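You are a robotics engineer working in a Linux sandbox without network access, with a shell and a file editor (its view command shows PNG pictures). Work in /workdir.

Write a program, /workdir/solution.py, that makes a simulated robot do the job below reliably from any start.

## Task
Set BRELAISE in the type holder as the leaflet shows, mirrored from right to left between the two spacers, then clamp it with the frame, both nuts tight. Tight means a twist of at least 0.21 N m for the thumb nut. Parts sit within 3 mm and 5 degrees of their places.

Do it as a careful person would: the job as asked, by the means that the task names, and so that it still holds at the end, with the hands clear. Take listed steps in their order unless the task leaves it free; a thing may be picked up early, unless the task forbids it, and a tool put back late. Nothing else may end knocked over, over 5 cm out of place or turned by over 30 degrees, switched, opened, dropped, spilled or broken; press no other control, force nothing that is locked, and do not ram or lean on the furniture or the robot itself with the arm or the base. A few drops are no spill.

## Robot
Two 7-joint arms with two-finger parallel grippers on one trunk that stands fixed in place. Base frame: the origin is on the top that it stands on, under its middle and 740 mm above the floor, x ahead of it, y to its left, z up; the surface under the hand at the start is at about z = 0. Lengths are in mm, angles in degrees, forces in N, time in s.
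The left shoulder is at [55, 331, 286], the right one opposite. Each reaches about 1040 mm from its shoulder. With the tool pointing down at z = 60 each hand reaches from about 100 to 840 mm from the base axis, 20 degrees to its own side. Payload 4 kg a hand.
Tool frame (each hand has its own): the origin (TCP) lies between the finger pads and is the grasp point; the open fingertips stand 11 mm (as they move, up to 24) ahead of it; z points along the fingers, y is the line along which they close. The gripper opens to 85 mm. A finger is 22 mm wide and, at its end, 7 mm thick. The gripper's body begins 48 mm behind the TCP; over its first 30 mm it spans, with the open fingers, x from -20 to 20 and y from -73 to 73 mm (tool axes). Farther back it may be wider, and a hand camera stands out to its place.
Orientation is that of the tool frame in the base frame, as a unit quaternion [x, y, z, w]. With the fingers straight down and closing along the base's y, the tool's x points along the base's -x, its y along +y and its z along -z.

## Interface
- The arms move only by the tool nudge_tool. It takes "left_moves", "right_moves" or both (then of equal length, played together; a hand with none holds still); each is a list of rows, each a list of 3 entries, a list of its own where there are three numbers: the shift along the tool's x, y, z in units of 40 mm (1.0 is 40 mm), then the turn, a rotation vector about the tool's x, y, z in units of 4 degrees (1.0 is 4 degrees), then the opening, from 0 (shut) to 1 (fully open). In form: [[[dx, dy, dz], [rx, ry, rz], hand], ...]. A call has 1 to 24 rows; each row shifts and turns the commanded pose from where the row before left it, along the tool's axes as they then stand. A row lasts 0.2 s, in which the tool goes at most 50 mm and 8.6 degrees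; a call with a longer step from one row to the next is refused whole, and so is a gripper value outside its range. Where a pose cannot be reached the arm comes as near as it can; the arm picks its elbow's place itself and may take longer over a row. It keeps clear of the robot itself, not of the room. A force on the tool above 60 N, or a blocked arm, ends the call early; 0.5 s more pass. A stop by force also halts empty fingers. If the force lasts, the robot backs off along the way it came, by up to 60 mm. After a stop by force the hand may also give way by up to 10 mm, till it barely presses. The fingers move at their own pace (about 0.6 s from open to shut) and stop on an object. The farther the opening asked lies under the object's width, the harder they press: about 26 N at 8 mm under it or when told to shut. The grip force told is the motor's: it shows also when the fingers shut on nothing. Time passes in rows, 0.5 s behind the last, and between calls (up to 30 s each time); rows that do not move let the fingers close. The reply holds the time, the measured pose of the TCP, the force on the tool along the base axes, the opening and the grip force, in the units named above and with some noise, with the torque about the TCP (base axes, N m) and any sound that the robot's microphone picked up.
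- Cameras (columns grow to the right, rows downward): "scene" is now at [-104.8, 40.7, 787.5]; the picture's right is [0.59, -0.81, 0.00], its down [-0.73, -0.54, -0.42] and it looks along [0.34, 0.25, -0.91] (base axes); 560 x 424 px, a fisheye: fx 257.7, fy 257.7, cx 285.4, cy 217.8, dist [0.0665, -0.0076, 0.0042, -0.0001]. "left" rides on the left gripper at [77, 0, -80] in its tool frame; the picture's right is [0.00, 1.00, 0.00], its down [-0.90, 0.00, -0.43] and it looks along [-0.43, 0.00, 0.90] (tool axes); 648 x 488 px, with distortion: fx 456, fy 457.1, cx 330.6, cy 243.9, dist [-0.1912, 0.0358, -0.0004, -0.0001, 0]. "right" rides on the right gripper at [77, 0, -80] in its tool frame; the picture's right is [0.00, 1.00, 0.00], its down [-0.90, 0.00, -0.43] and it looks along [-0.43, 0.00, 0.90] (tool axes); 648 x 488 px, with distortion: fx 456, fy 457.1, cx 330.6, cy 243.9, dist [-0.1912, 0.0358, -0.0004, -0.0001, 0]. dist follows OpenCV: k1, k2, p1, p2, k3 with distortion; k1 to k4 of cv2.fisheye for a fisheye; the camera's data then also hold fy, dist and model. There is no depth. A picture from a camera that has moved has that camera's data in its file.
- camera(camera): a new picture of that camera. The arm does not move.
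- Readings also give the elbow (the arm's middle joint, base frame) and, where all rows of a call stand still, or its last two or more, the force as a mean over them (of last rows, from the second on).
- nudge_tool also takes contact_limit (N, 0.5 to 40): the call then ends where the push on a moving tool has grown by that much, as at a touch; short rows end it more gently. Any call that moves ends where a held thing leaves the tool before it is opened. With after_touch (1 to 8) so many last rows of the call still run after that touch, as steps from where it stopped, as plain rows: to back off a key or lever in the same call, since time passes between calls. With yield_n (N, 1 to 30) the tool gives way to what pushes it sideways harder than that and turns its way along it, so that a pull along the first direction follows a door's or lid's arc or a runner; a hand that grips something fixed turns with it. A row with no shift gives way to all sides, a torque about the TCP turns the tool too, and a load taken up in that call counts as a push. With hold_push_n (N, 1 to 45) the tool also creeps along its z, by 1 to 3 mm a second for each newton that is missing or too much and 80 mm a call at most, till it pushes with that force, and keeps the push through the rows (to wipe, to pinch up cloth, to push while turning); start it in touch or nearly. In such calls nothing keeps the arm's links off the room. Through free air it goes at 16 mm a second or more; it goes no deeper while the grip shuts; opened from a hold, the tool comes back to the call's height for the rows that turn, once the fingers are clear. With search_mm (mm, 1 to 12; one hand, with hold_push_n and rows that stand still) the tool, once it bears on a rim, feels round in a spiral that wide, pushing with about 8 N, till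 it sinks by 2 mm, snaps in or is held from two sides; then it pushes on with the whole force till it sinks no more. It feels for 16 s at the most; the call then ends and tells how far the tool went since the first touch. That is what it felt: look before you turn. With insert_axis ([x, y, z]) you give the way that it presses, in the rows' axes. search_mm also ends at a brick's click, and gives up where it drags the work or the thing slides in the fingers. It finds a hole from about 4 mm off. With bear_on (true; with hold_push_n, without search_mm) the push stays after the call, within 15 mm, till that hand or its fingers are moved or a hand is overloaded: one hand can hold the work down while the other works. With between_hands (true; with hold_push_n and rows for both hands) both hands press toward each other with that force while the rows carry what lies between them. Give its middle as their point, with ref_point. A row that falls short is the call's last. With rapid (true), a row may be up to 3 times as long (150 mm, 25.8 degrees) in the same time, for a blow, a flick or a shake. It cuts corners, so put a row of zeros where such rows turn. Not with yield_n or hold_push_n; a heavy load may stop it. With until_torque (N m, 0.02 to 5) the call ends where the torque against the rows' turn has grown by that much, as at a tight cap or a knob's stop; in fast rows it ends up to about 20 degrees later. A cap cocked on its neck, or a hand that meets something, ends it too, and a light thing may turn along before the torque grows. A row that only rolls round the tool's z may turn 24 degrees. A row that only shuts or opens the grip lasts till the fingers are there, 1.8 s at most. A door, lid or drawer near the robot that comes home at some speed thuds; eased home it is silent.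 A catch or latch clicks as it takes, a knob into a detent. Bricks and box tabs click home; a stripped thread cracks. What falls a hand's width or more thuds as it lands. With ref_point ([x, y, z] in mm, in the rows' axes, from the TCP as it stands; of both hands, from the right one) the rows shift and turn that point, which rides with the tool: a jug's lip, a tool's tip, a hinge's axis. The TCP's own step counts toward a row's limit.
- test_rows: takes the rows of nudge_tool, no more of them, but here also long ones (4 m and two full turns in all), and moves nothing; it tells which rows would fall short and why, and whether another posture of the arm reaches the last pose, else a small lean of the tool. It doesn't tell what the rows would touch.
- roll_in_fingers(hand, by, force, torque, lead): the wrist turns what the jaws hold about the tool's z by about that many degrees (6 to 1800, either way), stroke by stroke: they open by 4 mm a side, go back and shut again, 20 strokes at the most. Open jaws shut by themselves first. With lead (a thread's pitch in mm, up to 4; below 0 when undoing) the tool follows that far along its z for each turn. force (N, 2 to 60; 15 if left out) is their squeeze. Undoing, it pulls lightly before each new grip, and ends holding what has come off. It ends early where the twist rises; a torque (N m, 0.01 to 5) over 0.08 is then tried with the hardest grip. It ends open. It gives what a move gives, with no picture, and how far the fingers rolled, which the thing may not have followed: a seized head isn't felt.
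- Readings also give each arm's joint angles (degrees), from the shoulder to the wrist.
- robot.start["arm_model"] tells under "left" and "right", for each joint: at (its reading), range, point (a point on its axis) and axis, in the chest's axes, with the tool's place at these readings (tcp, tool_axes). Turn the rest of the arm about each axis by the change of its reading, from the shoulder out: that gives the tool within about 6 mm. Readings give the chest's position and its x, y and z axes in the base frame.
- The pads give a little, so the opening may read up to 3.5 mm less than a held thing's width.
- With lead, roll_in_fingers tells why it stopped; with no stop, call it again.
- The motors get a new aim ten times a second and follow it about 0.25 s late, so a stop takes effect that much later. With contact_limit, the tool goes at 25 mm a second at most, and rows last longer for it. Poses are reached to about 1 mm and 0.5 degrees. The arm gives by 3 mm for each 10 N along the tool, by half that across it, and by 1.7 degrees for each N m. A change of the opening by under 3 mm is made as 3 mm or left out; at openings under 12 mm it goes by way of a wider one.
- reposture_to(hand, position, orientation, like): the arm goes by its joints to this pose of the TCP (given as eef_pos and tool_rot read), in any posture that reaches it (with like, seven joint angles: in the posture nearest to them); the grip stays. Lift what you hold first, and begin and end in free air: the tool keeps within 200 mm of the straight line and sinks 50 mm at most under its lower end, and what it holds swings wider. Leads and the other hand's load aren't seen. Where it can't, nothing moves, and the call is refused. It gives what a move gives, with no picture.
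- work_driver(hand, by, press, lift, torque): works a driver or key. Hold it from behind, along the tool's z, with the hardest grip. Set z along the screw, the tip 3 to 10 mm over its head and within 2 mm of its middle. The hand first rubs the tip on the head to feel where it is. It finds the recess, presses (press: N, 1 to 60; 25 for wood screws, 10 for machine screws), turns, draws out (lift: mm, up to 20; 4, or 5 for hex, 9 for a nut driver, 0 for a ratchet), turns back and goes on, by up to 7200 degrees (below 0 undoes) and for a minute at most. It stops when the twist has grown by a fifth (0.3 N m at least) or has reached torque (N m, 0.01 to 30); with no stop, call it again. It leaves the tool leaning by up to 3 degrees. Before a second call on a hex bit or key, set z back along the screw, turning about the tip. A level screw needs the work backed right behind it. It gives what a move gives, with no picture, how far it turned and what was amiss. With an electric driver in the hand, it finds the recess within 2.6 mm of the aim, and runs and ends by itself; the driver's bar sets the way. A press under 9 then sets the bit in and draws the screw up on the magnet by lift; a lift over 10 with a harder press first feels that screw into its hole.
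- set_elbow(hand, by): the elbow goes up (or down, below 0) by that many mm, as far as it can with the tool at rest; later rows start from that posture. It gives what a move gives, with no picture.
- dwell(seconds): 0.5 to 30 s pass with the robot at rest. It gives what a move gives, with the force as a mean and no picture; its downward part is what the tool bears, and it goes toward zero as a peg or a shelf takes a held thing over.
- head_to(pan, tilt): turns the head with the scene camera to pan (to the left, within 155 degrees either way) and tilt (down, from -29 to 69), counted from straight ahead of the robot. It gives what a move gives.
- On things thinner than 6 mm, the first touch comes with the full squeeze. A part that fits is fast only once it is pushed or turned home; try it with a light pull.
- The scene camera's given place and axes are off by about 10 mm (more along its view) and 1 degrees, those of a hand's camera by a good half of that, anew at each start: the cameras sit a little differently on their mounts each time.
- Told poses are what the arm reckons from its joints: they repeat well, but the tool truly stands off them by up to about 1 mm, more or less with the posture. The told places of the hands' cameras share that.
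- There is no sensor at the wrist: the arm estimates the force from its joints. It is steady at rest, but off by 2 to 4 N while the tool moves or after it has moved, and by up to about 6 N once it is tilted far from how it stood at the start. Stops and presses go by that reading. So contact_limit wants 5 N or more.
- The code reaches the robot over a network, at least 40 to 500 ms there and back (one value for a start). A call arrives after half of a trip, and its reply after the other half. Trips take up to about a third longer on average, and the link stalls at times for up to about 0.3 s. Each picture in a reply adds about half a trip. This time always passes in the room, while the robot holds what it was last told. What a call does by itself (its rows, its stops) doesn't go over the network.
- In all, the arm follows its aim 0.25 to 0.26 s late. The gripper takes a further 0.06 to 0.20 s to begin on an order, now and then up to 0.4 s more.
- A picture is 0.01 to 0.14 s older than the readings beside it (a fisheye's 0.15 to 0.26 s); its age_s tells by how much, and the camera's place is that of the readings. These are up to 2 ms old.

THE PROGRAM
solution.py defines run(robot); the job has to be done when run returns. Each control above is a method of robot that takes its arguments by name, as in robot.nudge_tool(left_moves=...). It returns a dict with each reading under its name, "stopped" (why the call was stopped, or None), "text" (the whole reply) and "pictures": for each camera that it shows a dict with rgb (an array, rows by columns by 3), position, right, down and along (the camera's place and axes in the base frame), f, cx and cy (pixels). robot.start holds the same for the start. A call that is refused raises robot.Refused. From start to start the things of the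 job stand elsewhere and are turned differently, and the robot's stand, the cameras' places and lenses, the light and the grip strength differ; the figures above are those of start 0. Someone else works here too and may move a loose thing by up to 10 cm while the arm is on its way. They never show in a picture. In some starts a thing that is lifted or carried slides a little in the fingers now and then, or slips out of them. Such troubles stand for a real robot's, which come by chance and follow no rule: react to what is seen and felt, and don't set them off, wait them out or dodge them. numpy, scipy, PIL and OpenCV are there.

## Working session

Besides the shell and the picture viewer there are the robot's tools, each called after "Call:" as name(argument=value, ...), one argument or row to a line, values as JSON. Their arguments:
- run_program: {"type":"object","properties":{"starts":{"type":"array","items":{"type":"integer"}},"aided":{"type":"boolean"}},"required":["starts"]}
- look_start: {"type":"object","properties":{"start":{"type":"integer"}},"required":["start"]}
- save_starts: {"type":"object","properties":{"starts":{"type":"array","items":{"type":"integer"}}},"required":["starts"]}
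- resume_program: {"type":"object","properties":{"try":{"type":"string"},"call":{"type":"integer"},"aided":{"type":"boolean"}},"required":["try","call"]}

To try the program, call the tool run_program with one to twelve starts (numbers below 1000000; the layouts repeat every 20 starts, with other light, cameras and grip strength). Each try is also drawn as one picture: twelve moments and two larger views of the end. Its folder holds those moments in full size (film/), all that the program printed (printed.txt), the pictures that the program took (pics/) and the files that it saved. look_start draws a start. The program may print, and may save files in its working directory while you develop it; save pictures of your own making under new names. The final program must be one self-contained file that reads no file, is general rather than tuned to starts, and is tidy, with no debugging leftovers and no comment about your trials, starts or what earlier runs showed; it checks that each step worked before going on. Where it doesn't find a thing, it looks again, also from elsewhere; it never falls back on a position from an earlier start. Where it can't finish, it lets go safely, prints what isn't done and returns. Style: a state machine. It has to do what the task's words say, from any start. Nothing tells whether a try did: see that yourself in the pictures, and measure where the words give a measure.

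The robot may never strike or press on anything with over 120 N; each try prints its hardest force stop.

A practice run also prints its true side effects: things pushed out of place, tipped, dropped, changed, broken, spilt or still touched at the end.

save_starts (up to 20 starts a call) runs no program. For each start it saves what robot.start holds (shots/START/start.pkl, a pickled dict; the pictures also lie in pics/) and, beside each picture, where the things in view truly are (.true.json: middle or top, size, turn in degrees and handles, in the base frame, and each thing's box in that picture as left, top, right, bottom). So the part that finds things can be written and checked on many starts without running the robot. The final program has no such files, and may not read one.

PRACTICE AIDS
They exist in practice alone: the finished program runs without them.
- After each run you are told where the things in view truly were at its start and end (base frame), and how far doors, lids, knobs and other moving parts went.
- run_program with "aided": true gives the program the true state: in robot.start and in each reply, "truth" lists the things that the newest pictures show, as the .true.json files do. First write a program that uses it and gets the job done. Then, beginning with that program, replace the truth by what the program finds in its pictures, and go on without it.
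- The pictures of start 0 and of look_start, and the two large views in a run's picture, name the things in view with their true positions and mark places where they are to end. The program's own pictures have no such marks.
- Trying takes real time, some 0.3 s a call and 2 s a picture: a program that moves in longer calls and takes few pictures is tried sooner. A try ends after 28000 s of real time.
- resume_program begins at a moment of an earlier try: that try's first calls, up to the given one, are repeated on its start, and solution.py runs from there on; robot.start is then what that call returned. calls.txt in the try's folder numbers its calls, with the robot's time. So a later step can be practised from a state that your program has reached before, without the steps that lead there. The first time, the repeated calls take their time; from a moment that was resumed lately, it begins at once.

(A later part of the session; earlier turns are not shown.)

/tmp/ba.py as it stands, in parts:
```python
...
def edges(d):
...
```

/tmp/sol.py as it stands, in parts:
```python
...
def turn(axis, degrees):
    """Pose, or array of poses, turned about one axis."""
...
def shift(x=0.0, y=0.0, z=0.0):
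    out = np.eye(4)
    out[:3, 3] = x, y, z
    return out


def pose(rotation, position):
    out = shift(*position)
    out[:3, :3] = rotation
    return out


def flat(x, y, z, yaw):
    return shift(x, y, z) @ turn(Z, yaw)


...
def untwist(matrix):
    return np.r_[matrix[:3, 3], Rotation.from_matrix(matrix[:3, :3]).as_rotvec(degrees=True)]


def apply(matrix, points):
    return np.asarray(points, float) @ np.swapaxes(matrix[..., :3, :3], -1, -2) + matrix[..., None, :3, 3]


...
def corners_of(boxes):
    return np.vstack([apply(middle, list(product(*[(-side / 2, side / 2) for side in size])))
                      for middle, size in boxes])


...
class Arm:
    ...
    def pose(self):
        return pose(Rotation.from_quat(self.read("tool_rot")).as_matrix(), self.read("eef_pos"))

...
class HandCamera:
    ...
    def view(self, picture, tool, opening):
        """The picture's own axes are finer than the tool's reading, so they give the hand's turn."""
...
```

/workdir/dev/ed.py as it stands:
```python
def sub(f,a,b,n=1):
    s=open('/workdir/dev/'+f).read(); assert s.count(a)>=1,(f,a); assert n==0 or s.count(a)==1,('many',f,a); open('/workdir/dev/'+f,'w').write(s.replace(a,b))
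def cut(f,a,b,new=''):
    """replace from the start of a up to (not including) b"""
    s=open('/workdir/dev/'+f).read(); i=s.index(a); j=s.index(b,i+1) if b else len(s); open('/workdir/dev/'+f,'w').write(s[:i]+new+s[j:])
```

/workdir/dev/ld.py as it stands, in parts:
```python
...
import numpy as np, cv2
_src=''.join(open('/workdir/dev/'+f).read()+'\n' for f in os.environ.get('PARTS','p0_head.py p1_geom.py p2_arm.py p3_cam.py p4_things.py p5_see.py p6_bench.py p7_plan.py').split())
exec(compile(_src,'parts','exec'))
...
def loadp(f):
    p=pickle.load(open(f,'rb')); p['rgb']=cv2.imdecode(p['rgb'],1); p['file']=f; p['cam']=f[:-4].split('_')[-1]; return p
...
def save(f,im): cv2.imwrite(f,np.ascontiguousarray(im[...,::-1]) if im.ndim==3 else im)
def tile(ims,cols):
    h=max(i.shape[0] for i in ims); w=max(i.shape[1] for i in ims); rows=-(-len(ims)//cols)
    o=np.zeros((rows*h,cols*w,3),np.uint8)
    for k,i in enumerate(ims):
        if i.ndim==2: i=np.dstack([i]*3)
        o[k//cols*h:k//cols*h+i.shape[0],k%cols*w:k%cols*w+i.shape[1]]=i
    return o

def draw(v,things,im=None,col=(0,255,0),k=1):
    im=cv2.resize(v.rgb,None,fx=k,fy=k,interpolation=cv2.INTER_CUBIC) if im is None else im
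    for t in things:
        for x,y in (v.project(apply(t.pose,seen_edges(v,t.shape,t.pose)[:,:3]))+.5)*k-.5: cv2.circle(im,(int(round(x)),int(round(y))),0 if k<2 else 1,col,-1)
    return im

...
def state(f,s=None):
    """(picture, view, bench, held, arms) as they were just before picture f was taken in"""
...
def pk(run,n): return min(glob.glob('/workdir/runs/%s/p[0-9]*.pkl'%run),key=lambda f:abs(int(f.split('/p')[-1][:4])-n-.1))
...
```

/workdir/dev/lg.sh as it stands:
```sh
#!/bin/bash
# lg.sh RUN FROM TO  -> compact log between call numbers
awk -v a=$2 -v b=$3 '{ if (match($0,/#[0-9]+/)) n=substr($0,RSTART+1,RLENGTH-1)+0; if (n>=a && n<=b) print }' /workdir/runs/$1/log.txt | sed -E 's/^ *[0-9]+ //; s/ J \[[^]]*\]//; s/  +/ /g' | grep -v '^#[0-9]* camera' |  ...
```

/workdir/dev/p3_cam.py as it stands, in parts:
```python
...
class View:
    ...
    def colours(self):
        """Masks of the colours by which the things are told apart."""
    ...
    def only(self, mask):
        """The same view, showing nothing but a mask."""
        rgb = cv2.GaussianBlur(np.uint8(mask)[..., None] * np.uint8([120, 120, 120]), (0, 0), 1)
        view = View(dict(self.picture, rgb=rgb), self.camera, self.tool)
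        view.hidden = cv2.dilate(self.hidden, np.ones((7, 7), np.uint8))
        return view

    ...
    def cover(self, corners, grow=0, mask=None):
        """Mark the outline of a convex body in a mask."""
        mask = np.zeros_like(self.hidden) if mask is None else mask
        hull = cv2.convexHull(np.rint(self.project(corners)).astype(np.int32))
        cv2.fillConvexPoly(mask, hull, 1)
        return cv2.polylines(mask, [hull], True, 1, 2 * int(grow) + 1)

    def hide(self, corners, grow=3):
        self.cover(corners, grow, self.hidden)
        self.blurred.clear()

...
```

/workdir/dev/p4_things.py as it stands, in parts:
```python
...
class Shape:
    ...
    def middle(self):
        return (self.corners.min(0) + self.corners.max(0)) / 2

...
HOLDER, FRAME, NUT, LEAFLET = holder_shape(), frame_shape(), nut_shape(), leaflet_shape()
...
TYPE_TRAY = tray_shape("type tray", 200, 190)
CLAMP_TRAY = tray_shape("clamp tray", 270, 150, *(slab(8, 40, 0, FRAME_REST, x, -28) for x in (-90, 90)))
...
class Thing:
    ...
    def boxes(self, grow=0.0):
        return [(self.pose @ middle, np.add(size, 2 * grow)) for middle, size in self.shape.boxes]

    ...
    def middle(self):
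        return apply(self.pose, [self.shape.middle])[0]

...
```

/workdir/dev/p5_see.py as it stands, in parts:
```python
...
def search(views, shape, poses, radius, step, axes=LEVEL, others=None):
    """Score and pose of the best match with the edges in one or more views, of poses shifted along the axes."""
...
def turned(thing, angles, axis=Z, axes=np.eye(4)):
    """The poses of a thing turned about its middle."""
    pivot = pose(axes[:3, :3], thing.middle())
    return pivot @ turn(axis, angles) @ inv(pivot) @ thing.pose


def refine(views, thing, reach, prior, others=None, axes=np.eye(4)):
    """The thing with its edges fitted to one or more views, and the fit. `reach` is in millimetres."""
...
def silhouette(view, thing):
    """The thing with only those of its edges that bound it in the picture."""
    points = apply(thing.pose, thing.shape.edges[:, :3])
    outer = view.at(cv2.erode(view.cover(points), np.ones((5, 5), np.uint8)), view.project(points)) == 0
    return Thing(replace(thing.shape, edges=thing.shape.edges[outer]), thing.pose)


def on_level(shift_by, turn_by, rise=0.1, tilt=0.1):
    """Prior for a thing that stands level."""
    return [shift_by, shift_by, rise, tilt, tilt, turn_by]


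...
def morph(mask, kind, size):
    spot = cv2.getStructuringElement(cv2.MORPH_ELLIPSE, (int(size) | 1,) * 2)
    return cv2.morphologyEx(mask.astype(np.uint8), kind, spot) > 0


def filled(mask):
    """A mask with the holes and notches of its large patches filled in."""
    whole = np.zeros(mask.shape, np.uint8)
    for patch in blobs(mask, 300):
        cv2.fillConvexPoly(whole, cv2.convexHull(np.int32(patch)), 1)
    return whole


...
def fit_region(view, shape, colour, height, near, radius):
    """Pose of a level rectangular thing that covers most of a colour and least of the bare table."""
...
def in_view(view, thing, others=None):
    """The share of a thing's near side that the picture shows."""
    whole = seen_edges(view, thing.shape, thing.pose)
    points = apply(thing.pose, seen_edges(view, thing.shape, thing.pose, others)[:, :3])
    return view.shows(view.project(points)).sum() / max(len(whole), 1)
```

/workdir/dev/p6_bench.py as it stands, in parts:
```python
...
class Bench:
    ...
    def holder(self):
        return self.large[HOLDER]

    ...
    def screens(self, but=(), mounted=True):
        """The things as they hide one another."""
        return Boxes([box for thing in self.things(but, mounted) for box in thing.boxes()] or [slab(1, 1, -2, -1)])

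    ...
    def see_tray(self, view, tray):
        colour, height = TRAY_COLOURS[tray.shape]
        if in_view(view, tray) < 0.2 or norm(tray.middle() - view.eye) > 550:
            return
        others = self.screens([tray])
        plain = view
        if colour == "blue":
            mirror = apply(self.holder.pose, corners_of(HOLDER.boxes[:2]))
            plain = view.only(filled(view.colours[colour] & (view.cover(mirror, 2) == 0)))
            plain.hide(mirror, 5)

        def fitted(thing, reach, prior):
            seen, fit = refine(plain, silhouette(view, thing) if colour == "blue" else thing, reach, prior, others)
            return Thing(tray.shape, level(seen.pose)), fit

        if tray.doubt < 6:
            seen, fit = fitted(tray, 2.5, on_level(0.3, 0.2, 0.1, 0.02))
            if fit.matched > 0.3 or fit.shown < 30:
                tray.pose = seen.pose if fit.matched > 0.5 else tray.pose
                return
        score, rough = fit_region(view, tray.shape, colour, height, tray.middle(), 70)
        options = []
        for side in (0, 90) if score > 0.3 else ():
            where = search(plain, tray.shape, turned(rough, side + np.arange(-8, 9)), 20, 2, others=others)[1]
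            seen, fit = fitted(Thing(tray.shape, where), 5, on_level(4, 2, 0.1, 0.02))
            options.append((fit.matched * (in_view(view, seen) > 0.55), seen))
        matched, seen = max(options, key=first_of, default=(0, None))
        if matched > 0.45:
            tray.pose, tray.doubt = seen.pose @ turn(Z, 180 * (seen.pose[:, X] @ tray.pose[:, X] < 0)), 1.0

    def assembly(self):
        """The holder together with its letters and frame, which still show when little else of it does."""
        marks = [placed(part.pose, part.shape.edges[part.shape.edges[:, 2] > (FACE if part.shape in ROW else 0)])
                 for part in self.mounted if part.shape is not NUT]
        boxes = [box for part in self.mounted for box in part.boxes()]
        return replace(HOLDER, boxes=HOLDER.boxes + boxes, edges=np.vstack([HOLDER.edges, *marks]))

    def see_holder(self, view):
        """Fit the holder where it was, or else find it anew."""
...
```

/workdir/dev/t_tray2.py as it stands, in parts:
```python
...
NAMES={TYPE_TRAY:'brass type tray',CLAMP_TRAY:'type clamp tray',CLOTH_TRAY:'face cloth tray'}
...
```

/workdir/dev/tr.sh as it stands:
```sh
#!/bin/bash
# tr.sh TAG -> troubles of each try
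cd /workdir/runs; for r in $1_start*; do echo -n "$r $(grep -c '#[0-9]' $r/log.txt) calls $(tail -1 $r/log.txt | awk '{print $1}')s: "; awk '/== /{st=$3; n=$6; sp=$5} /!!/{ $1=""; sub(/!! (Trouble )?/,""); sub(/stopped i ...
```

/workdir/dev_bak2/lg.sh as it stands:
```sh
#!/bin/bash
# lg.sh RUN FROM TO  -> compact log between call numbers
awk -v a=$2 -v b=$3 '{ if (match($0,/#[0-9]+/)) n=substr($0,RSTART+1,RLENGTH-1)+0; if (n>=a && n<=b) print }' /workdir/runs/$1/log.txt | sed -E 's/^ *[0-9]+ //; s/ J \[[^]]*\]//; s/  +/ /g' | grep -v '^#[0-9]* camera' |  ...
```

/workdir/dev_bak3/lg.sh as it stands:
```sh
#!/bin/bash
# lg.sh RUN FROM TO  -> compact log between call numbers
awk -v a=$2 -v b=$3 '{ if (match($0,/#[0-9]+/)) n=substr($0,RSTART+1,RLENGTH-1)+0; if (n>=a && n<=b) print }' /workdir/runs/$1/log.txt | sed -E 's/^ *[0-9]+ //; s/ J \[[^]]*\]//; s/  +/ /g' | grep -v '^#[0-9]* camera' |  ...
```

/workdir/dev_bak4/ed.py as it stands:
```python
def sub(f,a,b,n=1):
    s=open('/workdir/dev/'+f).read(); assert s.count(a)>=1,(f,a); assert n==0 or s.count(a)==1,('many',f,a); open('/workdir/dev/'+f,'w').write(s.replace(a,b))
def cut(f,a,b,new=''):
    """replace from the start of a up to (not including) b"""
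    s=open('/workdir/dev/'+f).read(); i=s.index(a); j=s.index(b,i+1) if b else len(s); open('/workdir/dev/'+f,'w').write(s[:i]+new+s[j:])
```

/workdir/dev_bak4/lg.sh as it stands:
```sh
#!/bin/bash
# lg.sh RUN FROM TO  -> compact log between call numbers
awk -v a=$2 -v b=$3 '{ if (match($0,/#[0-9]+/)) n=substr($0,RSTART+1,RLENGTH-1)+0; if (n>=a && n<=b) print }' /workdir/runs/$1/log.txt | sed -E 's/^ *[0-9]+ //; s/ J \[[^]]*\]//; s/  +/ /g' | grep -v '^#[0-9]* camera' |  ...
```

```bash
cd /workdir/dev; sed -n 215,250p p3_cam.py; python - <<'E'
from t_tray2 import *
def dbg(f,shape):
    f=glob.glob('../runs/'+f+'*')[0]
    p,v,b,h,A=state(f); v.hide(apply(b.large[LEAFLET].pose, LEAFLET.edges[:, :3]), 8) if LEAFLET in b.large else 0; b.see_holder(v)
    T=[q for q in p['truth'] or [] if q['name']==NAMES[shape]]; tr=flat(*T[0]['centre'][:2],0,T[0]['yaw'])
    tray=b.large[shape]; others=b.screens([tray])
    mirror = apply(b.holder.pose, corners_of(HOLDER.boxes[:2]))
    plain = v.only(filled(v.colours['blue'] & (v.cover(mirror, 2) == 0))); plain.hide(mirror,5)
    score,rough=fit_region(v,shape,'blue',7,tr[:3,3],70); print(f,round(score,2),untwist(inv(tr)@rough.pose)[[0,1,5]])
    for side in (0,90):
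        s,where=search(plain,shape,turned(rough,side+np.arange(-8,9)),20,2,others=others)
        seen,fit=refine(plain,silhouette(v,Thing(shape,where)),5,on_level(4,2,.1,.02),others)
        print('  ',round(s,3),untwist(inv(tr)@where)[[0,1,5]],untwist(inv(tr)@seen.pose)[[0,1,5]],round(fit.matched,2),fit.shown,fit.spread[:2])
    seen,fit=refine(plain,silhouette(v,Thing(shape,tr)),5,on_level(4,2,.1,.02),others); print('  true',untwist(inv(tr)@seen.pose)[[0,1,5]],round(fit.matched,2),fit.shown)
    return draw(v,[Thing(shape,tr)],np.where(plain.hidden[...,None],60,plain.rgb).astype(np.uint8))
save('/tmp/a.png',tile([dbg(*a) for a in (('021_start44/p0107_l',TYPE_TRAY),('021_start46/p0029_l',TYPE_TRAY),('021_start41/p0356_r',CLAMP_TRAY),('021_start44/p0447_r',CLAMP_TRAY))],2)[::2,::2])
E
```

```text
    def pixels(at):
        return np.vstack([view.project(edges[:, :3]) for view, edges in model(at)])

    for reach in reaches:
        found = [(*find_edges(view, edges, reach), view.shows(view.project(edges[:, :3])))
                 for view, edges in model(values)]
        target, across, step, shown = (np.concatenate(column) for column in zip(*found))
        trust = shown * (step > least_step) * np.minimum(step / (3 * least_step), 1)
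        here = pixels(values)
        slope = np.stack([((pixels(values + 0.01 * unit) - here) * across).sum(1) / 0.01
                          for unit in np.eye(len(values))], 1)
        miss, change = ((here - target) * across).sum(1), np.zeros(len(values))
        for scale in (reach, reach / 2, reach / 4, reach / 4):
            weight = trust / (1 + ((miss + slope @ change) / scale) ** 2) / 0.5 ** 2
            normal = slope.T @ (slope * weight[:, None]) + np.diag(prior ** -2)
            change = -np.linalg.solve(normal, slope.T @ (weight * miss) + values / prior ** 2)
        values = values + change
    on_edge = (trust > 0) & (np.abs(miss + slope @ change) < 0.8)
    return Fit(values, on_edge.sum() / max(shown.sum(), 1), int(shown.sum()), np.sqrt(np.diag(inv(normal))))


def pad_edges(opening):
    """The edges of both finger pads that the hand's camera sees, in the tool frame."""
    pad = np.vstack([edge((-11, 0, -34), (-11, 0, -5), 1.2), edge((-6, 0, 0), (6, 0, 0), 0.9, 0.3),
                     edge((11, 1.43, -35), (11, 1.43, -5), 1.2), edge((10.05, 0, -2.1), (10.05, 6, -2.1), 0.8, 0.7),
                     edge((11, 1.4, -37.5), (11, 6.4, -37.5), 1.0)])
    pad += [0, opening / 2, fingertip(opening), 0, 0, 0]
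    return np.vstack([pad, pad * [1, -1, 1, 1, -1, 1]])


class HandCamera:
    """A hand's camera, whose true place on its mount is found from pictures of the fingers."""

    def __init__(self, picture, tool):
        told = inv(tool) @ told_pose(picture)
../runs/021_start44/p0107_left.pkl 0.85 [ -2.07  -2.07 180.  ]
   0.595 [ -0.07   1.93 180.  ] [ -0.15   1.44 179.82] 0.43 134 [0.05 0.14]
   0.324 [ -6.07  -4.07 -90.  ] [ -6.34  -3.49 -90.2 ] 0.57 136 [0.05 0.1 ]
  true [-0.15  1.44 -0.18] 0.43 134
../runs/021_start46/p0029_left.pkl 0.58 [  -4.49   -2.23 -178.  ]
   0.424 [  1.51  -0.23 180.  ] [  -0.72    0.1  -179.74] 0.96 46 [0.05 0.07]
   0.397 [  5.51   3.77 -89.  ] [  4.31   5.12 -89.76] 0.95 42 [0.06 0.07]
  true [-0.72  0.1   0.26] 0.96 46
../runs/021_start41/p0356_right.pkl 0.78 [  4.43  -3.07 180.  ]
   0.403 [  8.43   0.93 180.  ] [ 10.87  -0.22 179.72] 0.75 79 [0.11 0.22]
   -0.027 [-13.57   4.93 -97.  ] [-17.43   5.09 -92.3 ] 0.21 77 [4.   0.22]
  true [ 0.64 -0.26 -0.09] 0.72 81
../runs/021_start44/p0447_right.pkl 0.89 [ -5.57  -3.07 180.  ]
   0.427 [ -1.57   0.93 180.  ] [  0.03   0.93 179.95] 1.0 95 [0.03 0.17]
   -0.06 [ 14.43  -3.07 -90.  ] [ 12.88  -3.04 -90.51] 0.02 61 [4.   2.26]
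  true [ 0.03  0.93 -0.05] 1.0 95
```

View /tmp/a.png

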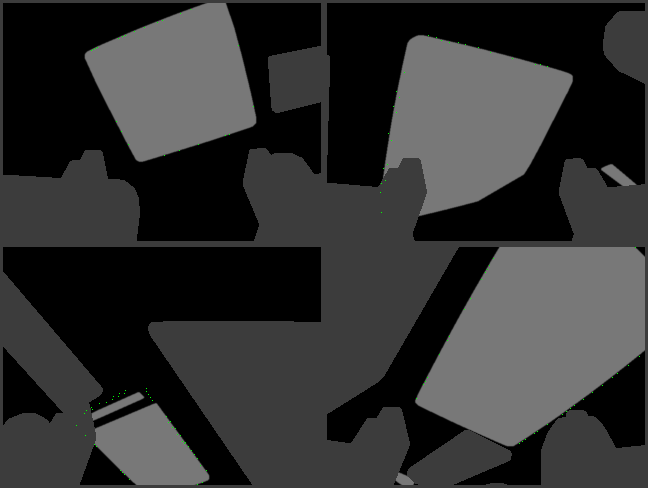

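```bash
cd /workdir/dev; python - <<'E'
from ed import *
cut('p6_bench.py','''        score, rough = fit_region(view, tray.shape, colour, height, tray.middle(), 70)''','''    def assembly''','''        score, rough = fit_region(view, tray.shape, colour, height, tray.middle(), 70)
        if score < 0.3:
            return
        poses = turned(rough, np.r_[-8:9, 82:99])
        where = search(plain, tray.shape, poses, 30, 2, others=others)[1]
        seen, fit = fitted(Thing(tray.shape, where), 5, on_level(4, 2, 0.1, 0.02))
        if fit.matched > 0.35 and fit.spread[:2].max() < 0.5 and in_view(view, seen) > 0.55:
            tray.pose, tray.doubt = seen.pose @ turn(Z, 180 * (seen.pose[:, X] @ tray.pose[:, X] < 0)), 1.0

''')
sub('p6_bench.py','''            plain.hide(mirror, 5)
''','''            plain.hidden |= morph(view.colours["red"], cv2.MORPH_DILATE, 9)
            plain.hide(mirror, 5)
''')
E
time python t_tray2.py
```

```text
type tray 0.3 85 got 10 err med 1.4 max 9.2 ['021_start44/p0299_r', '021_start55/p0381_l']
type tray 0.6 28 got 24 err med 1.7 max 8.3 ['021_start44/p0026_l', '021_start45/p0026_l', '021_start51/p0293_r', '021_start57/p0027_l']
type tray 0.8 12 got 10 err med 1.9 max 7.3 ['021_start50/p0302_r', '021_start50/p0453_r']
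clamp tray 0.3 49 got 0 err med 0.0 max 0.0 []
clamp tray 0.6 11 got 7 err med 2.0 max 27.6 ['021_start41/p0356_r']
clamp tray 0.8 22 got 22 err med 0.8 max 24.7 ['021_start41/p0374_r']
cloth tray 0.3 2 got 0 err med 0.0 max 0.0 []
cloth tray 0.6 0 got 0 err med 0.0 max 0.0 []
cloth tray 0.8 1 got 1 err med 2.6 max 2.6 []
real	1m0.840s
user	1m32.000s
sys	0m11.401s
```

```bash
cd /workdir/dev; cat > t_tray.py <<'E'
from t_tray2 import *
def dbg(f,shape):
    f=glob.glob('../runs/'+f+'*')[0]
    p,v,b,h,A=state(f); v.hide(apply(b.large[LEAFLET].pose, LEAFLET.edges[:, :3]), 8) if LEAFLET in b.large else 0; b.see_holder(v)
    T=[q for q in p['truth'] or [] if q['name']==NAMES[shape]]; tr=flat(*T[0]['centre'][:2],0,T[0]['yaw'])
    t=b.large[shape]; t.pose=shift(4,4)@tr; t.doubt=12
    import ld; keep=[]; s0=ld.search
    def s1(view,*a,**k): keep.append(view); r=s0(view,*a,**k); print('   search',round(r[0],2),untwist(inv(tr)@r[1])[[0,1,5]]); return r
    ld.search=s1; b.see_tray(v,t); ld.search=s0
    print(f,t.doubt,untwist(inv(tr)@t.pose)[[0,1,5]]); pl=keep[0]
    im=draw(v,[Thing(shape,tr)],np.where(pl.hidden[...,None],v.rgb//4,v.rgb//2+pl.rgb).astype(np.uint8)); return draw(v,[t],im,(255,0,0))
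if __name__=='__main__':
    save('/tmp/a.png',tile([dbg(f,TYPE_TRAY if k=='t' else CLAMP_TRAY) for k,f in (a.split(':') for a in sys.argv[1:])],2))
E
python t_tray.py t:021_start50/p0302_r t:021_start44/p0026_l c:021_start41/p0356_r c:021_start41/p0374_r
```

```text
   search 0.42 [  0.43  -1.07 180.  ]
../runs/021_start50/p0302_right.pkl 1.0 [-0.01 -0.19  0.01]
   search 0.36 [  0.93   0.43 180.  ]
../runs/021_start44/p0026_left.pkl 1.0 [ 0.31  0.18 -0.03]
   search 0.36 [ 20.93   0.43 179.  ]
../runs/021_start41/p0356_right.pkl 1.0 [27.34 -0.3  -0.24]
   search 0.35 [ 18.43  -1.57 179.  ]
../runs/021_start41/p0374_right.pkl 1.0 [24.65 -0.77  0.03]
```

View /tmp/a.png

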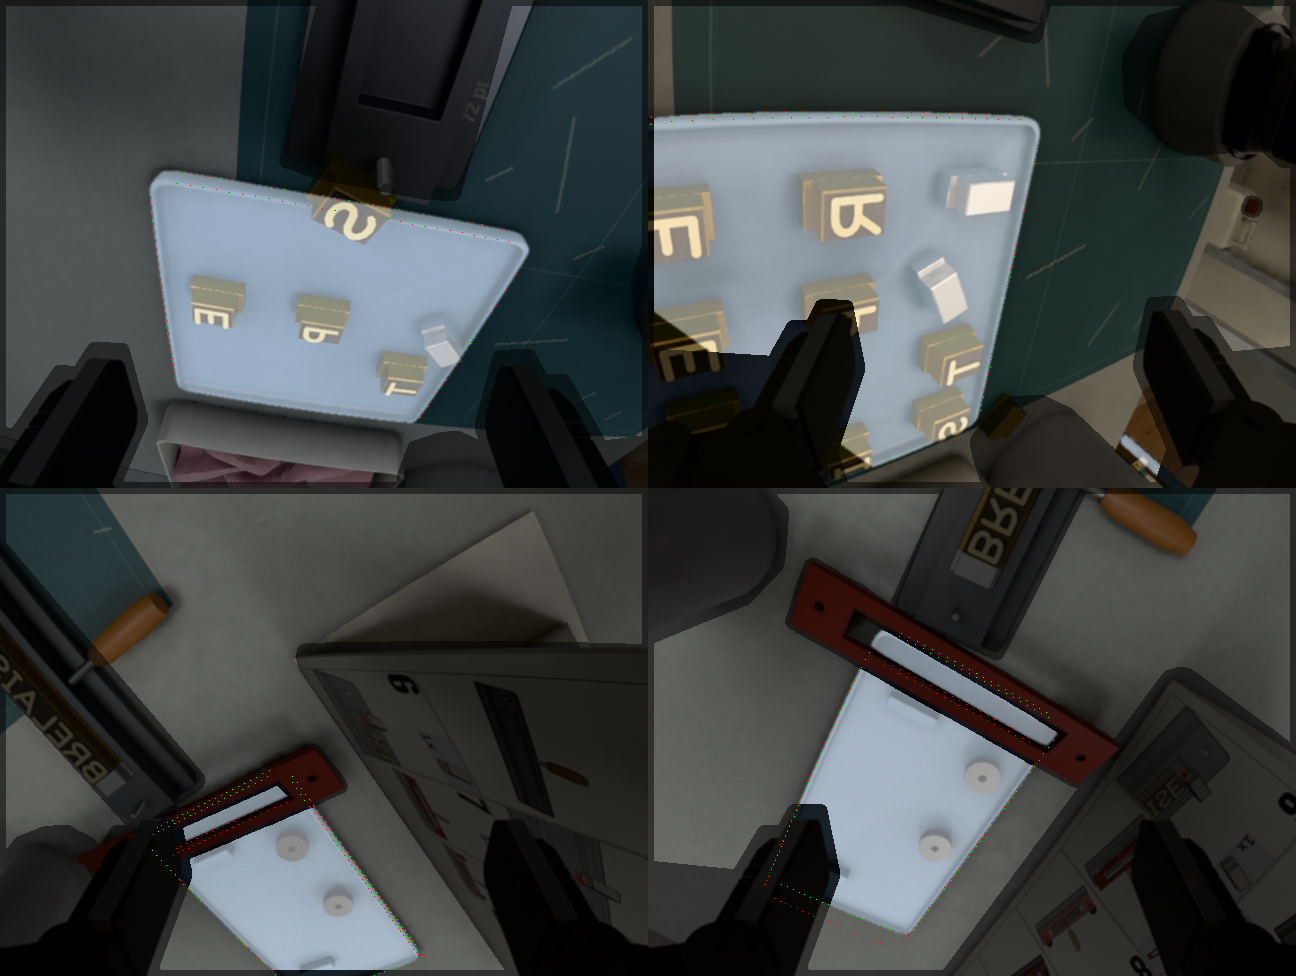

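```bash
cd /workdir/dev; python - <<'E'
from ed import *
sub('p6_bench.py','cv2.MORPH_DILATE, 9)','cv2.MORPH_DILATE, 19)')
E
python t_tray.py c:021_start41/p0356_r c:021_start41/p0374_r; ./tr.sh 021 900 | grep -A0 -E "start(41|42|47|50|53)"; for r in 41 42 47; do ls ../runs/021_start$r/s*choose.st | tail -3; done; ./lg.sh 021_start47 345 385 170
```

```text
   search 0.31 [  0.93   0.43 180.  ]
../runs/021_start41/p0356_right.pkl 1.0 [ 0.63 -0.22 -0.13]
   search 0.3 [ -1.57  -1.57 180.  ]
../runs/021_start41/p0374_right.pkl 1.0 [-0.38 -0.79  0.04]
021_start41 441 calls 2139s: INJ@44/0; INJ@132/3; INJ@257/9; INJ@325/10; INJ@338/10; GRASP@400/10:the fingers met something beside t; CHOOS@412/10:no hand can take the frame where i; CHOOS@415/10:no hand can take the frame where i; CHOOS@418/10:no hand can take the frame where i; CHOOS@421/10:no hand can take the frame where i; CHOOS@424/10:no hand can take the frame where i; CHOOS@427/10:no hand can take the frame where i; CHOOS@430/10:no hand can take the frame where i; CHOOS@433/10:no hand can take the frame where i; CHOOS@436/10:no hand can take the frame where i; CHOOS@439/10:no hand can take the frame where i; 
--
021_start42 458 calls 1999s: INJ@61/1; GRASP@182/4:the fingers missed the L; INJ@209/4; INJ@375/10; GRASP@397/10:the fingers missed the frame; INJ@413/10; CHOOS@429/10:no hand can take the frame where i; CHOOS@432/10:no hand can take the frame where i; CHOOS@435/10:no hand can take the frame where i; CHOOS@438/10:no hand can take the frame where i; CHOOS@441/10:no hand can take the frame where i; CHOOS@444/10:no hand can take the frame where i; CHOOS@447/10:no hand can take the frame where i; CHOOS@450/10:no hand can take the frame where i; CHOOS@453/10:no hand can take the frame where i; CHOOS@456/10:no hand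 can take the frame where i; 
--
021_start47 536 calls 2378s: SET_B@79/2:SLIP; INJ@162/4; INJ@255/6; INJ@309/6; LAY_F@426/10:the type holder isn't where it was; LAY_F@459/10:the frame slip; CHOOS@482/10:no hand can take the frame where i; CHOOS@485/10:no hand can take the frame where i; CHOOS@488/10:no hand can take the frame where i; CHOOS@506/10:no hand can take the frame where i; CHOOS@513/10:no hand can take the frame where i; CHOOS@518/10:no hand can take the frame where i; CHOOS@521/10:no hand can take the frame where i; CHOOS@524/10:no hand can take the frame where i; CHOOS@527/10:no hand can take the frame where i; CHOOS@530/10:no hand can take the frame where i; CHOOS@533/10:no hand can take the frame where i; 
--
021_start50 926 calls 4754s: INJ@161/6; INJ@235/7; 
--
021_start53 299 calls 1213s: CHOOS@261/10:no hand can take the frame where i; CHOOS@264/10:no hand can take the frame where i; CHOOS@267/10:no hand can take the frame where i; CHOOS@270/10:no hand can take the frame where i; CHOOS@273/10:no hand can take the frame where i; CHOOS@276/10:no hand can take the frame where i; CHOOS@279/10:no hand can take the frame where i; CHOOS@282/10:no hand can take the frame where i; CHOOS@285/10:no hand can take the frame where i; CHOOS@288/10:no hand can take the frame where i; CHOOS@291/10:no hand can take the frame where i; CHOOS@294/10:no hand can take the frame where i; CHOOS@297/10:no hand can take the frame where i; 
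../runs/021_start41/s0433_choose.st
../runs/021_start41/s0436_choose.st
../runs/021_start41/s0439_choose.st
../runs/021_start42/s0450_choose.st
../runs/021_start42/s0453_choose.st
../runs/021_start42/s0456_choose.st
../runs/021_start47/s0527_choose.st
../runs/021_start47/s0530_choose.st
../runs/021_start47/s0533_choose.st
#345 t818 nudge r 3 [236.3, -102.1, 51.4] F [-0.8, -0.3, 1.5] w 32.8 
#346 t820 nudge r 4 [234.5, -105.3, 104.8] F [-0.7, -0.1, -0.6] w 32.8 
== CHECK step 7 @346
 holder [ 233.6 -134.9] -93.59 d [-0.53 0.17 0.08] loose SEsn?(s)?Ps?T(n)? h4
 mounted I [ 0.4 0.4 0. 0. 0. -0.1]
== CHOOSE step 7 @347
== STUDY step 7 @347
#348 t824 nudge r 9 [351.0, 29.9, 126.5] F [-1.2, -1.2, 0.1] w 85.1 
 holder [ 234.01 -135.5 ] -93.72 d [ 0.58 0.45 -0.13] loose SPEsn?s?T(n)? h3
#350 t831 nudge r 16 [348.6, -23.5, 109.1] F [-1.0, 1.0, -1.7] w 85.1 
 holder [ 234.01 -135.5 ] -93.72 d [ 0. 0. -0.] loose SPEss?Tn?(n)? h3
#352 t838 nudge r 24 [294.7, -8.8, 94.4] F [-1.3, -1.2, -0.7] w 85.1 
#353 t840 nudge r 9 [333.9, 40.5, 125.5] F [-0.7, 1.0, 0.0] w 85.1 
 holder [ 234.01 -135.5 ] -93.72 d [ 0. 0. -0.] loose ESPss?Tn?(n)? h3
 identify 1 [358. 38. 0.] -> None TRUE [('letter s', [359.0, 24.0, 12.0], 0)] 54s
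== CHOOSE step 7 @354
 move right S [359.64 23.25 11.44] yaw -92 mounts True tilt 0 open 37 cost 6
== APPROACH step 7 @354
#355 t861 nudge r 19 [359.8, 26.5, 90.5] F [-1.2, 0.8, 1.6] w 36.8 
 holder [ 234.01 -135.5 ] -93.72 d [ 0. 0. -0.] loose SEPss?Tn?(n)? h3
== GRASP step 7 @356
#357 t864 nudge r 2 [358.6, 26.2, 67.4] F [-1.9, 0.1, 2.4] w 36.8 
#358 t866 nudge r 7 {'contact_limit': 10} [358.7, 26.2, 35.2] F [-1.0, 0.1, 1.3] w 36.8 
#359 t867 nudge r 1 [358.7, 26.1, 35.2] F [-1.1, 0.0, 1.0] w 24.0 
#360 t868 nudge r 5 [357.9, 26.1, 92.0] F [-0.9, 0.1, -1.0] w 24.0 
== SET_BLOCK step 7 @360
#361 t871 nudge r 12 [237.4, -84.9, 91.2] F [-1.7, -0.2, -1.1] w 24.0 
 holder [ 233.64 -135.84] -93.59 d [ 0.36 -0.35 0.12] loose EPss?Tn?(n)? h4 held d [ 0.02 -0.09 0.07 0.05 0.01 -0.08]
#363 t874 nudge r 3 [236.8, -85.0, 64.6] F [-1.0, -0.1, 0.6] w 24.0 
 holder [ 233.52 -135.51] -93.69 d [-0.32 -0.14 -0.1 ] loose EPss?Tn?(n)? h4 held d [-0.03 -0.01 0.03 0.04 -0.01 0.02]
 miss [-0.05 -0.05 -0.16 -0.01 0.05 -0.06] aim-pose [ 0.08 -0.37 0.13]
#365 t877 nudge r 4 [236.9, -85.5, 55.5] F [-0.5, 0.1, 1.0] w 24.0 
 miss [-4.51 0.13 3.94 0.08 -0.03 -0.06] aim-pose [-0.02 0.13 0.23]
#366 t878 nudge r 3 [236.9, -90.2, 53.7] F [-2.1, 4.2, -0.6] w 24.0 
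#367 t879 nudge r 2 [236.9, -90.2, 51.6] F [-2.5, 4.0, 2.4] w 24.0 
 miss [-0.02 0.34 0.02 -0.1 0.29 0.03] aim-pose [-0.47 -2.17 -1.31]
#368 t881 nudge r 3 [236.9, -90.1, 51.6] F [-0.7, 0.5, 0.9] w 33.3 
#369 t882 nudge r 4 [236.5, -92.0, 105.7] F [-0.9, -0.3, -0.2] w 33.3 
== CHECK step 8 @369
 holder [ 233.81 -135.81] -93.59 d [0.27 0.31 0.1 ] loose EPss?Tn?(n)? h4
 mounted S [-0.1 0.4 -0. 0.1 0. 0.1]
== CHOOSE step 8 @370
 move right E [338.6 125.47 15.51] yaw -88 mounts True tilt 0 open 37 cost 4
== APPROACH step 8 @370
#371 t887 nudge r 10 [339.4, 129.3, 94.9] F [-0.9, 0.1, 0.2] w 37.1 
 holder [ 233.81 -135.81] -93.59 d [-0. 0. 0.] loose EPss?Tn?(n)? h1
== GRASP step 8 @372
#373 t890 nudge r 2 [338.9, 129.1, 71.9] F [-2.0, -0.8, 0.6] w 37.1 
#374 t892 nudge r 7 {'contact_limit': 10} [338.8, 128.9, 39.2] F [-0.7, -0.4, -0.2] w 37.1 
#375 t893 nudge r 1 [338.8, 129.2, 39.6] F [-1.0, -0.3, -0.3] w 24.0 
#376 t894 nudge r 5 [339.2, 128.5, 91.4] F [-1.1, 0.3, -2.0] w 24.0 
== SET_BLOCK step 8 @376
#377 t898 nudge r 15 [239.1, -67.1, 92.1] F [-1.4, 1.9, -0.1] w 24.0 
 holder [ 233.79 -135.53] -93.58 d [-0.28 -0.03 0.01] loose Pss?Tn?(n)? h1 held d [ 0.18 -0.12 0.11 -0.02 0.07 -0.03]
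#379 t900 nudge r 3 [238.4, -67.4, 64.9] F [-0.2, 0.3, 0.8] w 24.0 
 holder [ 233.78 -135.11] -93.67 d [-0.42 -0.04 -0.09] loose Pss?Tn?(n)? h1 held d [ 0.02 -0. 0. -0.01 0.03 -0.03]
 miss [ 0.77 0.21 -0.23 0.12 -0.19 -0.08] aim-pose [-0.19 0.25 0.25]
#381 t903 nudge r 4 [238.3, -67.0, 56.5] F [-1.4, 0.3, 0.6] w 24.0 
 miss [-4.87 0.08 4.56 0.12 -0.03 -0.08] aim-pose [-0.09 -0.15 -0.35]
#382 t904 nudge r 4 [237.9, -72.5, 54.3] F [-1.1, 3.4, 0.3] w 24.0 
#383 t905 nudge r 2 [238.0, -72.7, 52.0] F [-0.9, 3.1, 3.0] w 24.0 
 miss [ 0.74 0.15 0.05 0.11 0.13 -0.08] aim-pose [-0.27 -1.8 -1.91]
#384 t907 nudge r 3 [238.0, -72.7, 51.9] F [-0.1, -0.5, 1.4] w 33.3 
#385 t908 nudge r 4 [238.6, -74.5, 105.8] F [-0.6, -0.4, -1.0] w 33.3 
== CHECK step 9 @385
```

```bash
cd /workdir/dev; ./lg.sh 021_start47 418 482 175 | grep -v "== CHOOSE"; python - <<'E'
from t_plan import *
for n in (424,427,429,432,435,438,460,462,464,466,468,470,472,476):
    p=loadp(pk('021_start47',n)); print(p['file'][-15:-4],[(q['name'][:7],q['centre'],q['yaw'],q['tilt']) for q in p['truth'] if 'holder' in q['name'] or 'frame' in q['name']])
E
```

```text
#418 t990 nudge r 11 [301.9, -385.1, 238.1] F [-0.1, 0.2, 1.4] w 85.1 
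 holder [ 231.52 -135.02] -93.66 d [-0.17 -2.3 0.01] loose fn?n?PT h8
 move right frame [ 241. -417.67 18.93] yaw 90 mounts True tilt 16 open 63 cost 35
== APPROACH step 10 @419
#420 t998 nudge r 21 [241.1, -458.3, 86.5] F [-1.3, 1.0, 0.2] w 63.2 
#421 t1001 reposture r 0 [241.1, -459.3, 87.4] F [-1.2, 1.2, -0.7] w 63.2 
 holder [ 231.52 -135.02] -93.66 d [ 0. -0. -0.] loose fn?n?PT h8
== GRASP step 10 @422
#423 t1004 nudge r 2 [241.3, -450.3, 64.9] F [-0.6, -0.1, 0.5] w 63.2 
#424 t1006 nudge r 7 {'contact_limit': 10} [241.1, -441.4, 34.0] F [-1.7, 0.5, -0.1] w 63.2 
#425 t1008 nudge r 1 [241.3, -441.5, 34.1] F [-1.3, 0.6, 0.4] w 49.9 
#426 t1009 nudge r 4 [240.8, -441.4, 74.3] F [-1.6, 0.5, -1.1] w 49.9 
== LAY_FRAME step 10 @426
#427 t1015 nudge r 24 [236.4, -123.7, 76.6] F [-1.6, -11.8, -1.3] w 49.9 
#428 t1016 nudge r 3 [230.8, -118.6, 77.2] F [-2.7, -15.7, -1.3] w 49.9 
#429 t1018 reposture r 0 [229.3, -118.8, 76.6] F [-4.8, -14.1, -2.0] w 49.9 
#430 t1019 nudge r 1 [233.8, -105.8, 79.9] F [-3.7, -8.0, 0.3] w 49.9 
 holder [ 231.52 -135.02] -93.66 d [ 0. -0. -0.] LOST loose n?n?PT h8 held d [ 1.17 -0.56 8.01 -0.62 8.18 1.03]
!! Trouble the type holder isn't where it was
== RECOVER step 10 @431
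#432 t1025 nudge r 3 [234.0, -105.9, 80.0] F [-3.1, -8.9, 0.0] w 49.9 
#433 t1026 nudge r 2 [236.2, -101.1, 98.3] F [-1.2, -1.5, 0.0] w 49.9 
 holder [ 231.52 -135.02] -93.66 d [ 0. -0. -0.] LOST loose n?n?PT h8 held d [ 0.03 -0.03 0.27 -0.03 0.5 0.05]
== SET_DOWN step 10 @434
#435 t1033 nudge r 1 [236.5, -101.2, 99.9] F [-1.3, -0.8, 0.2] w 49.9 
#436 t1038 nudge r 18 [429.0, -43.2, 85.2] F [-2.5, -0.9, 0.4] w 49.9 
#437 t1038 nudge r 1 [425.7, -53.8, 78.4] F [-1.2, 0.9, 1.4] w 49.9 
 holder [ 231.52 -135.02] -93.66 d [ 0. -0. -0.] LOST loose n?n?PT h8 held d [ 0.03 0.13 -0.08 1. 0.01 -0.48]
#439 t1043 nudge r 3 [425.4, -54.7, 37.2] F [0.0, 0.7, 1.1] w 49.9 
#440 t1045 nudge r 6 {'contact_limit': 8} [425.4, -54.3, 23.8] F [-0.9, -1.2, 2.3] w 49.9 STOP stopped in row 6 (right hand): the force on the tool changed by as much as was a
#441 t1047 nudge r 3 [425.4, -54.3, 23.7] F [-1.0, -1.2, 2.3] w 62.4 
#442 t1048 nudge r 4 [413.6, -34.4, 73.9] F [-0.6, -1.3, 0.4] w 62.4 
 holder [ 231.52 -135.02] -93.66 d [ 0. -0. -0.] LOST loose fn?n?PT h11
#444 t1058 nudge r 20 [289.5, -136.2, 219.7] F [-0.6, 0.2, -0.2] w 85.1 
 holder [ 240.17 -107.41] -92.18 d [-28.11 6.88 1.47] loose n?fn?PT h13
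== INSPECT step 10 @445
#446 t1064 nudge r 12 [240.8, -52.8, 174.9] F [-1.0, -1.2, 2.7] w 85.1 
 holder [ 240.76 -106.9 ] -92.27 d [-0.53 0.57 -0.08] loose n?fn?PT h13
#448 t1070 nudge r 15 [185.1, -105.6, 175.0] F [-0.6, 0.3, -0.8] w 85.1 
 holder [ 241.7 -106.56] -92.23 d [-0.38 0.92 0.04] loose fn?n?PT h14
#450 t1078 nudge r 23 [279.2, -141.6, 176.1] F [-1.9, -0.3, -0.9] w 85.1 
#451 t1079 nudge r 1 [280.7, -139.3, 176.5] F [-2.4, -0.7, -0.3] w 85.1 
 holder [ 238.95 -106.39] -92.16 d [-0.06 -2.75 0.06] loose fn?n?PT h14
 mounted spacer [-0. -0.1 -0. -0. 0. -0.1]
 mounted B [ 0.4 0.1 0.1 -0. -0. 0.2]
 mounted R [ 0.5 -0.3 0.1 -0. 0. -0.2]
 mounted E [ 0.5 0.2 0.1 -0. -0. 0. ]
 mounted L [ 0.5 -0.1 0.1 0. -0. 0.3]
 mounted A [ 0.4 0.1 0.1 -0. -0. -0.1]
 mounted I [ 0.4 0.1 0. -0. -0. -0.6]
 mounted S [ 0.6 0.1 -0. -0. -0. -0.3]
 mounted E [ 0.8 0.1 0. -0. 0. -0.2]
 mounted spacer [ 0.8 -0. -0. -0. -0. 0.2]
 move right frame [440.46 -78.77 2.99] yaw 120 mounts True tilt 0 open 63 cost 30
== APPROACH step 10 @452
#453 t1086 nudge r 13 [450.3, -95.5, 77.2] F [-0.4, 0.4, 0.0] w 63.2 
#454 t1088 reposture r 0 [450.6, -95.9, 78.2] F [-1.7, -0.5, 0.3] w 63.2 
 holder [ 238.95 -106.39] -92.16 d [0. 0. 0.] loose fn?n?PT h19
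== GRASP step 10 @455
#456 t1092 nudge r 2 [448.6, -96.6, 54.2] F [-1.6, 0.1, 0.6] w 63.2 
#457 t1094 nudge r 7 {'contact_limit': 10} [449.1, -96.7, 22.6] F [-0.9, 0.0, 0.9] w 63.2 
#458 t1096 nudge r 1 [449.2, -96.7, 22.6] F [-1.2, -0.1, 1.3] w 49.9 
#459 t1097 nudge r 5 [449.2, -96.4, 78.9] F [-1.5, -0.8, -1.3] w 49.9 
== LAY_FRAME step 10 @459
#460 t1102 nudge r 23 [240.2, -86.0, 83.9] F [-0.4, 0.5, 0.3] w 49.9 
#461 t1105 reposture r 0 [240.0, -86.6, 83.8] F [-0.8, -1.0, 1.0] w 0.0 STOP stopped (right hand): the held thing left the tool; the commanded pose is now the measured one ['s
#462 t1106 nudge r 1 [239.9, -87.0, 82.7] F [-0.6, -0.6, 1.2] w 0.0 
 holder [ 240.14 -106.65] -92.12 d [0.21 1.2 0.04] loose n?n?PT h19 held d [14.3 0.41 1.09 0.24 -0.38 -0.11]
!! Trouble the frame has slipped out of the fingers
== RECOVER step 10 @463
#464 t1110 nudge r 3 [239.9, -86.9, 82.8] F [-0.6, -0.6, 1.3] w 0.0 
#465 t1111 nudge r 3 [239.9, -86.9, 82.8] F [-0.6, -0.6, 1.2] w 9.9 
#466 t1112 nudge r 4 [239.9, -86.6, 138.6] F [-0.5, -0.9, -0.8] w 9.9 
#467 t1114 nudge r 4 [239.3, -86.0, 138.5] F [-0.2, -0.8, 0.0] w 84.8 
 holder [ 240.14 -106.63] -92.17 d [-0.01 0. -0.05] loose n?n?PT h2
== INSPECT step 10 @468
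#469 t1119 nudge r 8 [274.2, -66.2, 176.2] F [-0.8, -1.4, 0.1] w 84.8 
 holder [ 239.97 -106.8 ] -92.24 d [ 0.18 -0.16 -0.07] loose (f)n?n?PT h3
#471 t1127 nudge r 18 [185.5, -107.9, 175.9] F [-0.1, 1.9, -0.4] w 84.8 
#472 t1129 reposture r 0 [185.5, -107.9, 175.8] F [0.1, 2.4, -0.2] w 84.8 
 holder [ 241.8 -106.24] -92.32 d [-0.63 1.81 -0.08] loose (f)n?n?PT h3
#474 t1137 nudge r 24 [198.4, -159.4, 162.1] F [-2.5, -0.8, 0.3] w 84.8 
#475 t1140 nudge r 16 [241.1, -161.4, 176.1] F [-1.7, -0.6, -1.0] w 84.8 
 holder [ 239.45 -105.98] -92.21 d [-0.17 -2.36 0.11] loose Pn?n?T h3
 mounted spacer [ 0. 0.1 -0.1 -0. -0. 0.1]
 mounted B [ 0.2 0.3 -0. 0. 0. 0.4]
 mounted R [ 0.4 0.1 -0. 0.1 -0. 0.1]
 mounted E [ 0.5 0.4 -0. 0. -0. -0.4]
 mounted L [ 0.4 0.4 -0. 0. -0. 0.1]
 mounted A [ 0.3 0.5 -0. 0. -0. -0.2]
 mounted I [ 0.3 0.4 -0.1 0. -0. -0.2]
 mounted S [ 0.5 0.3 -0.1 0. 0. 0.1]
 mounted E [ 0.7 0.3 -0.1 0. 0. -0. ]
 mounted spacer [ 0.5 0.1 -0.2 -0. 0. -0.2]
== SEARCH step 10 @476
== SEARCH step 10 @476
#477 t1150 nudge r 20 [164.6, 115.1, 238.4] F [-1.1, -0.9, -0.6] w 84.8 
 holder [ 241.98 -106.82] -92.24 d [ 0.75 2.56 -0.03] loose TPn?n? h4
== SEARCH step 10 @478
#479 t1156 nudge r 10 [390.7, 25.1, 236.1] F [-2.5, 0.1, 1.0] w 84.8 
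 holder [ 240.98 -107.66] -92.51 d [ 0.87 -0.97 -0.27] loose PTn?n? h5
== SEARCH step 10 @480
#481 t1161 nudge r 13 [112.0, -230.4, 234.7] F [-1.3, 1.2, 1.1] w 84.8 
 holder [ 240.54 -106.81] -92.17 d [-0.83 -0.47 0.33] loose (f)(s)?PTn?n? h5
!! Trouble no hand can take the frame where it lies
== RECOVER step 10 @482
p0422_right [('type ho', [273.0, -137.0, 22.0], -94.0, 0), ('clamp f', [242.0, -417.0, 19.0], -90.0, 0)]
p0431_right [('type ho', [279.0, -107.0, 22.0], -92.0, 0), ('clamp f', [232.0, -131.0, 57.0], 86.0, 9)]
p0431_right [('type ho', [279.0, -107.0, 22.0], -92.0, 0), ('clamp f', [232.0, -131.0, 57.0], 86.0, 9)]
p0431_right [('type ho', [279.0, -107.0, 22.0], -92.0, 0), ('clamp f', [232.0, -131.0, 57.0], 86.0, 9)]
p0434_right [('type ho', [279.0, -107.0, 22.0], -92.0, 0), ('clamp f', [235.0, -126.0, 75.0], 86.0, 10)]
p0438_right [('type ho', [279.0, -107.0, 22.0], -92.0, 0), ('clamp f', [440.0, -78.0, 59.0], 120.0, 1)]
p0463_right [('type ho', [279.0, -107.0, 22.0], -92.0, 0), ('clamp f', [199.0, -103.0, 17.0], -92.0, 35)]
p0463_right [('type ho', [279.0, -107.0, 22.0], -92.0, 0), ('clamp f', [199.0, -103.0, 17.0], -92.0, 35)]
p0463_right [('type ho', [279.0, -107.0, 22.0], -92.0, 0), ('clamp f', [199.0, -103.0, 17.0], -92.0, 35)]
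p0468_right [('type ho', [279.0, -107.0, 22.0], -92.0, 0), ('clamp f', [199.0, -103.0, 17.0], -92.0, 35)]
p0468_right [('type ho', [279.0, -107.0, 22.0], -92.0, 0), ('clamp f', [199.0, -103.0, 17.0], -92.0, 35)]
p0470_right [('type ho', [279.0, -107.0, 22.0], -92.0, 0), ('clamp f', [199.0, -103.0, 17.0], -92.0, 35)]
p0473_right [('type ho', [279.0, -107.0, 22.0], -92.0, 0), ('clamp f', [199.0, -103.0, 17.0], -92.0, 35)]
p0476_right [('type ho', [279.0, -107.0, 22.0], -92.0, 0), ('clamp f', [199.0, -103.0, 17.0], -92.0, 35)]
```

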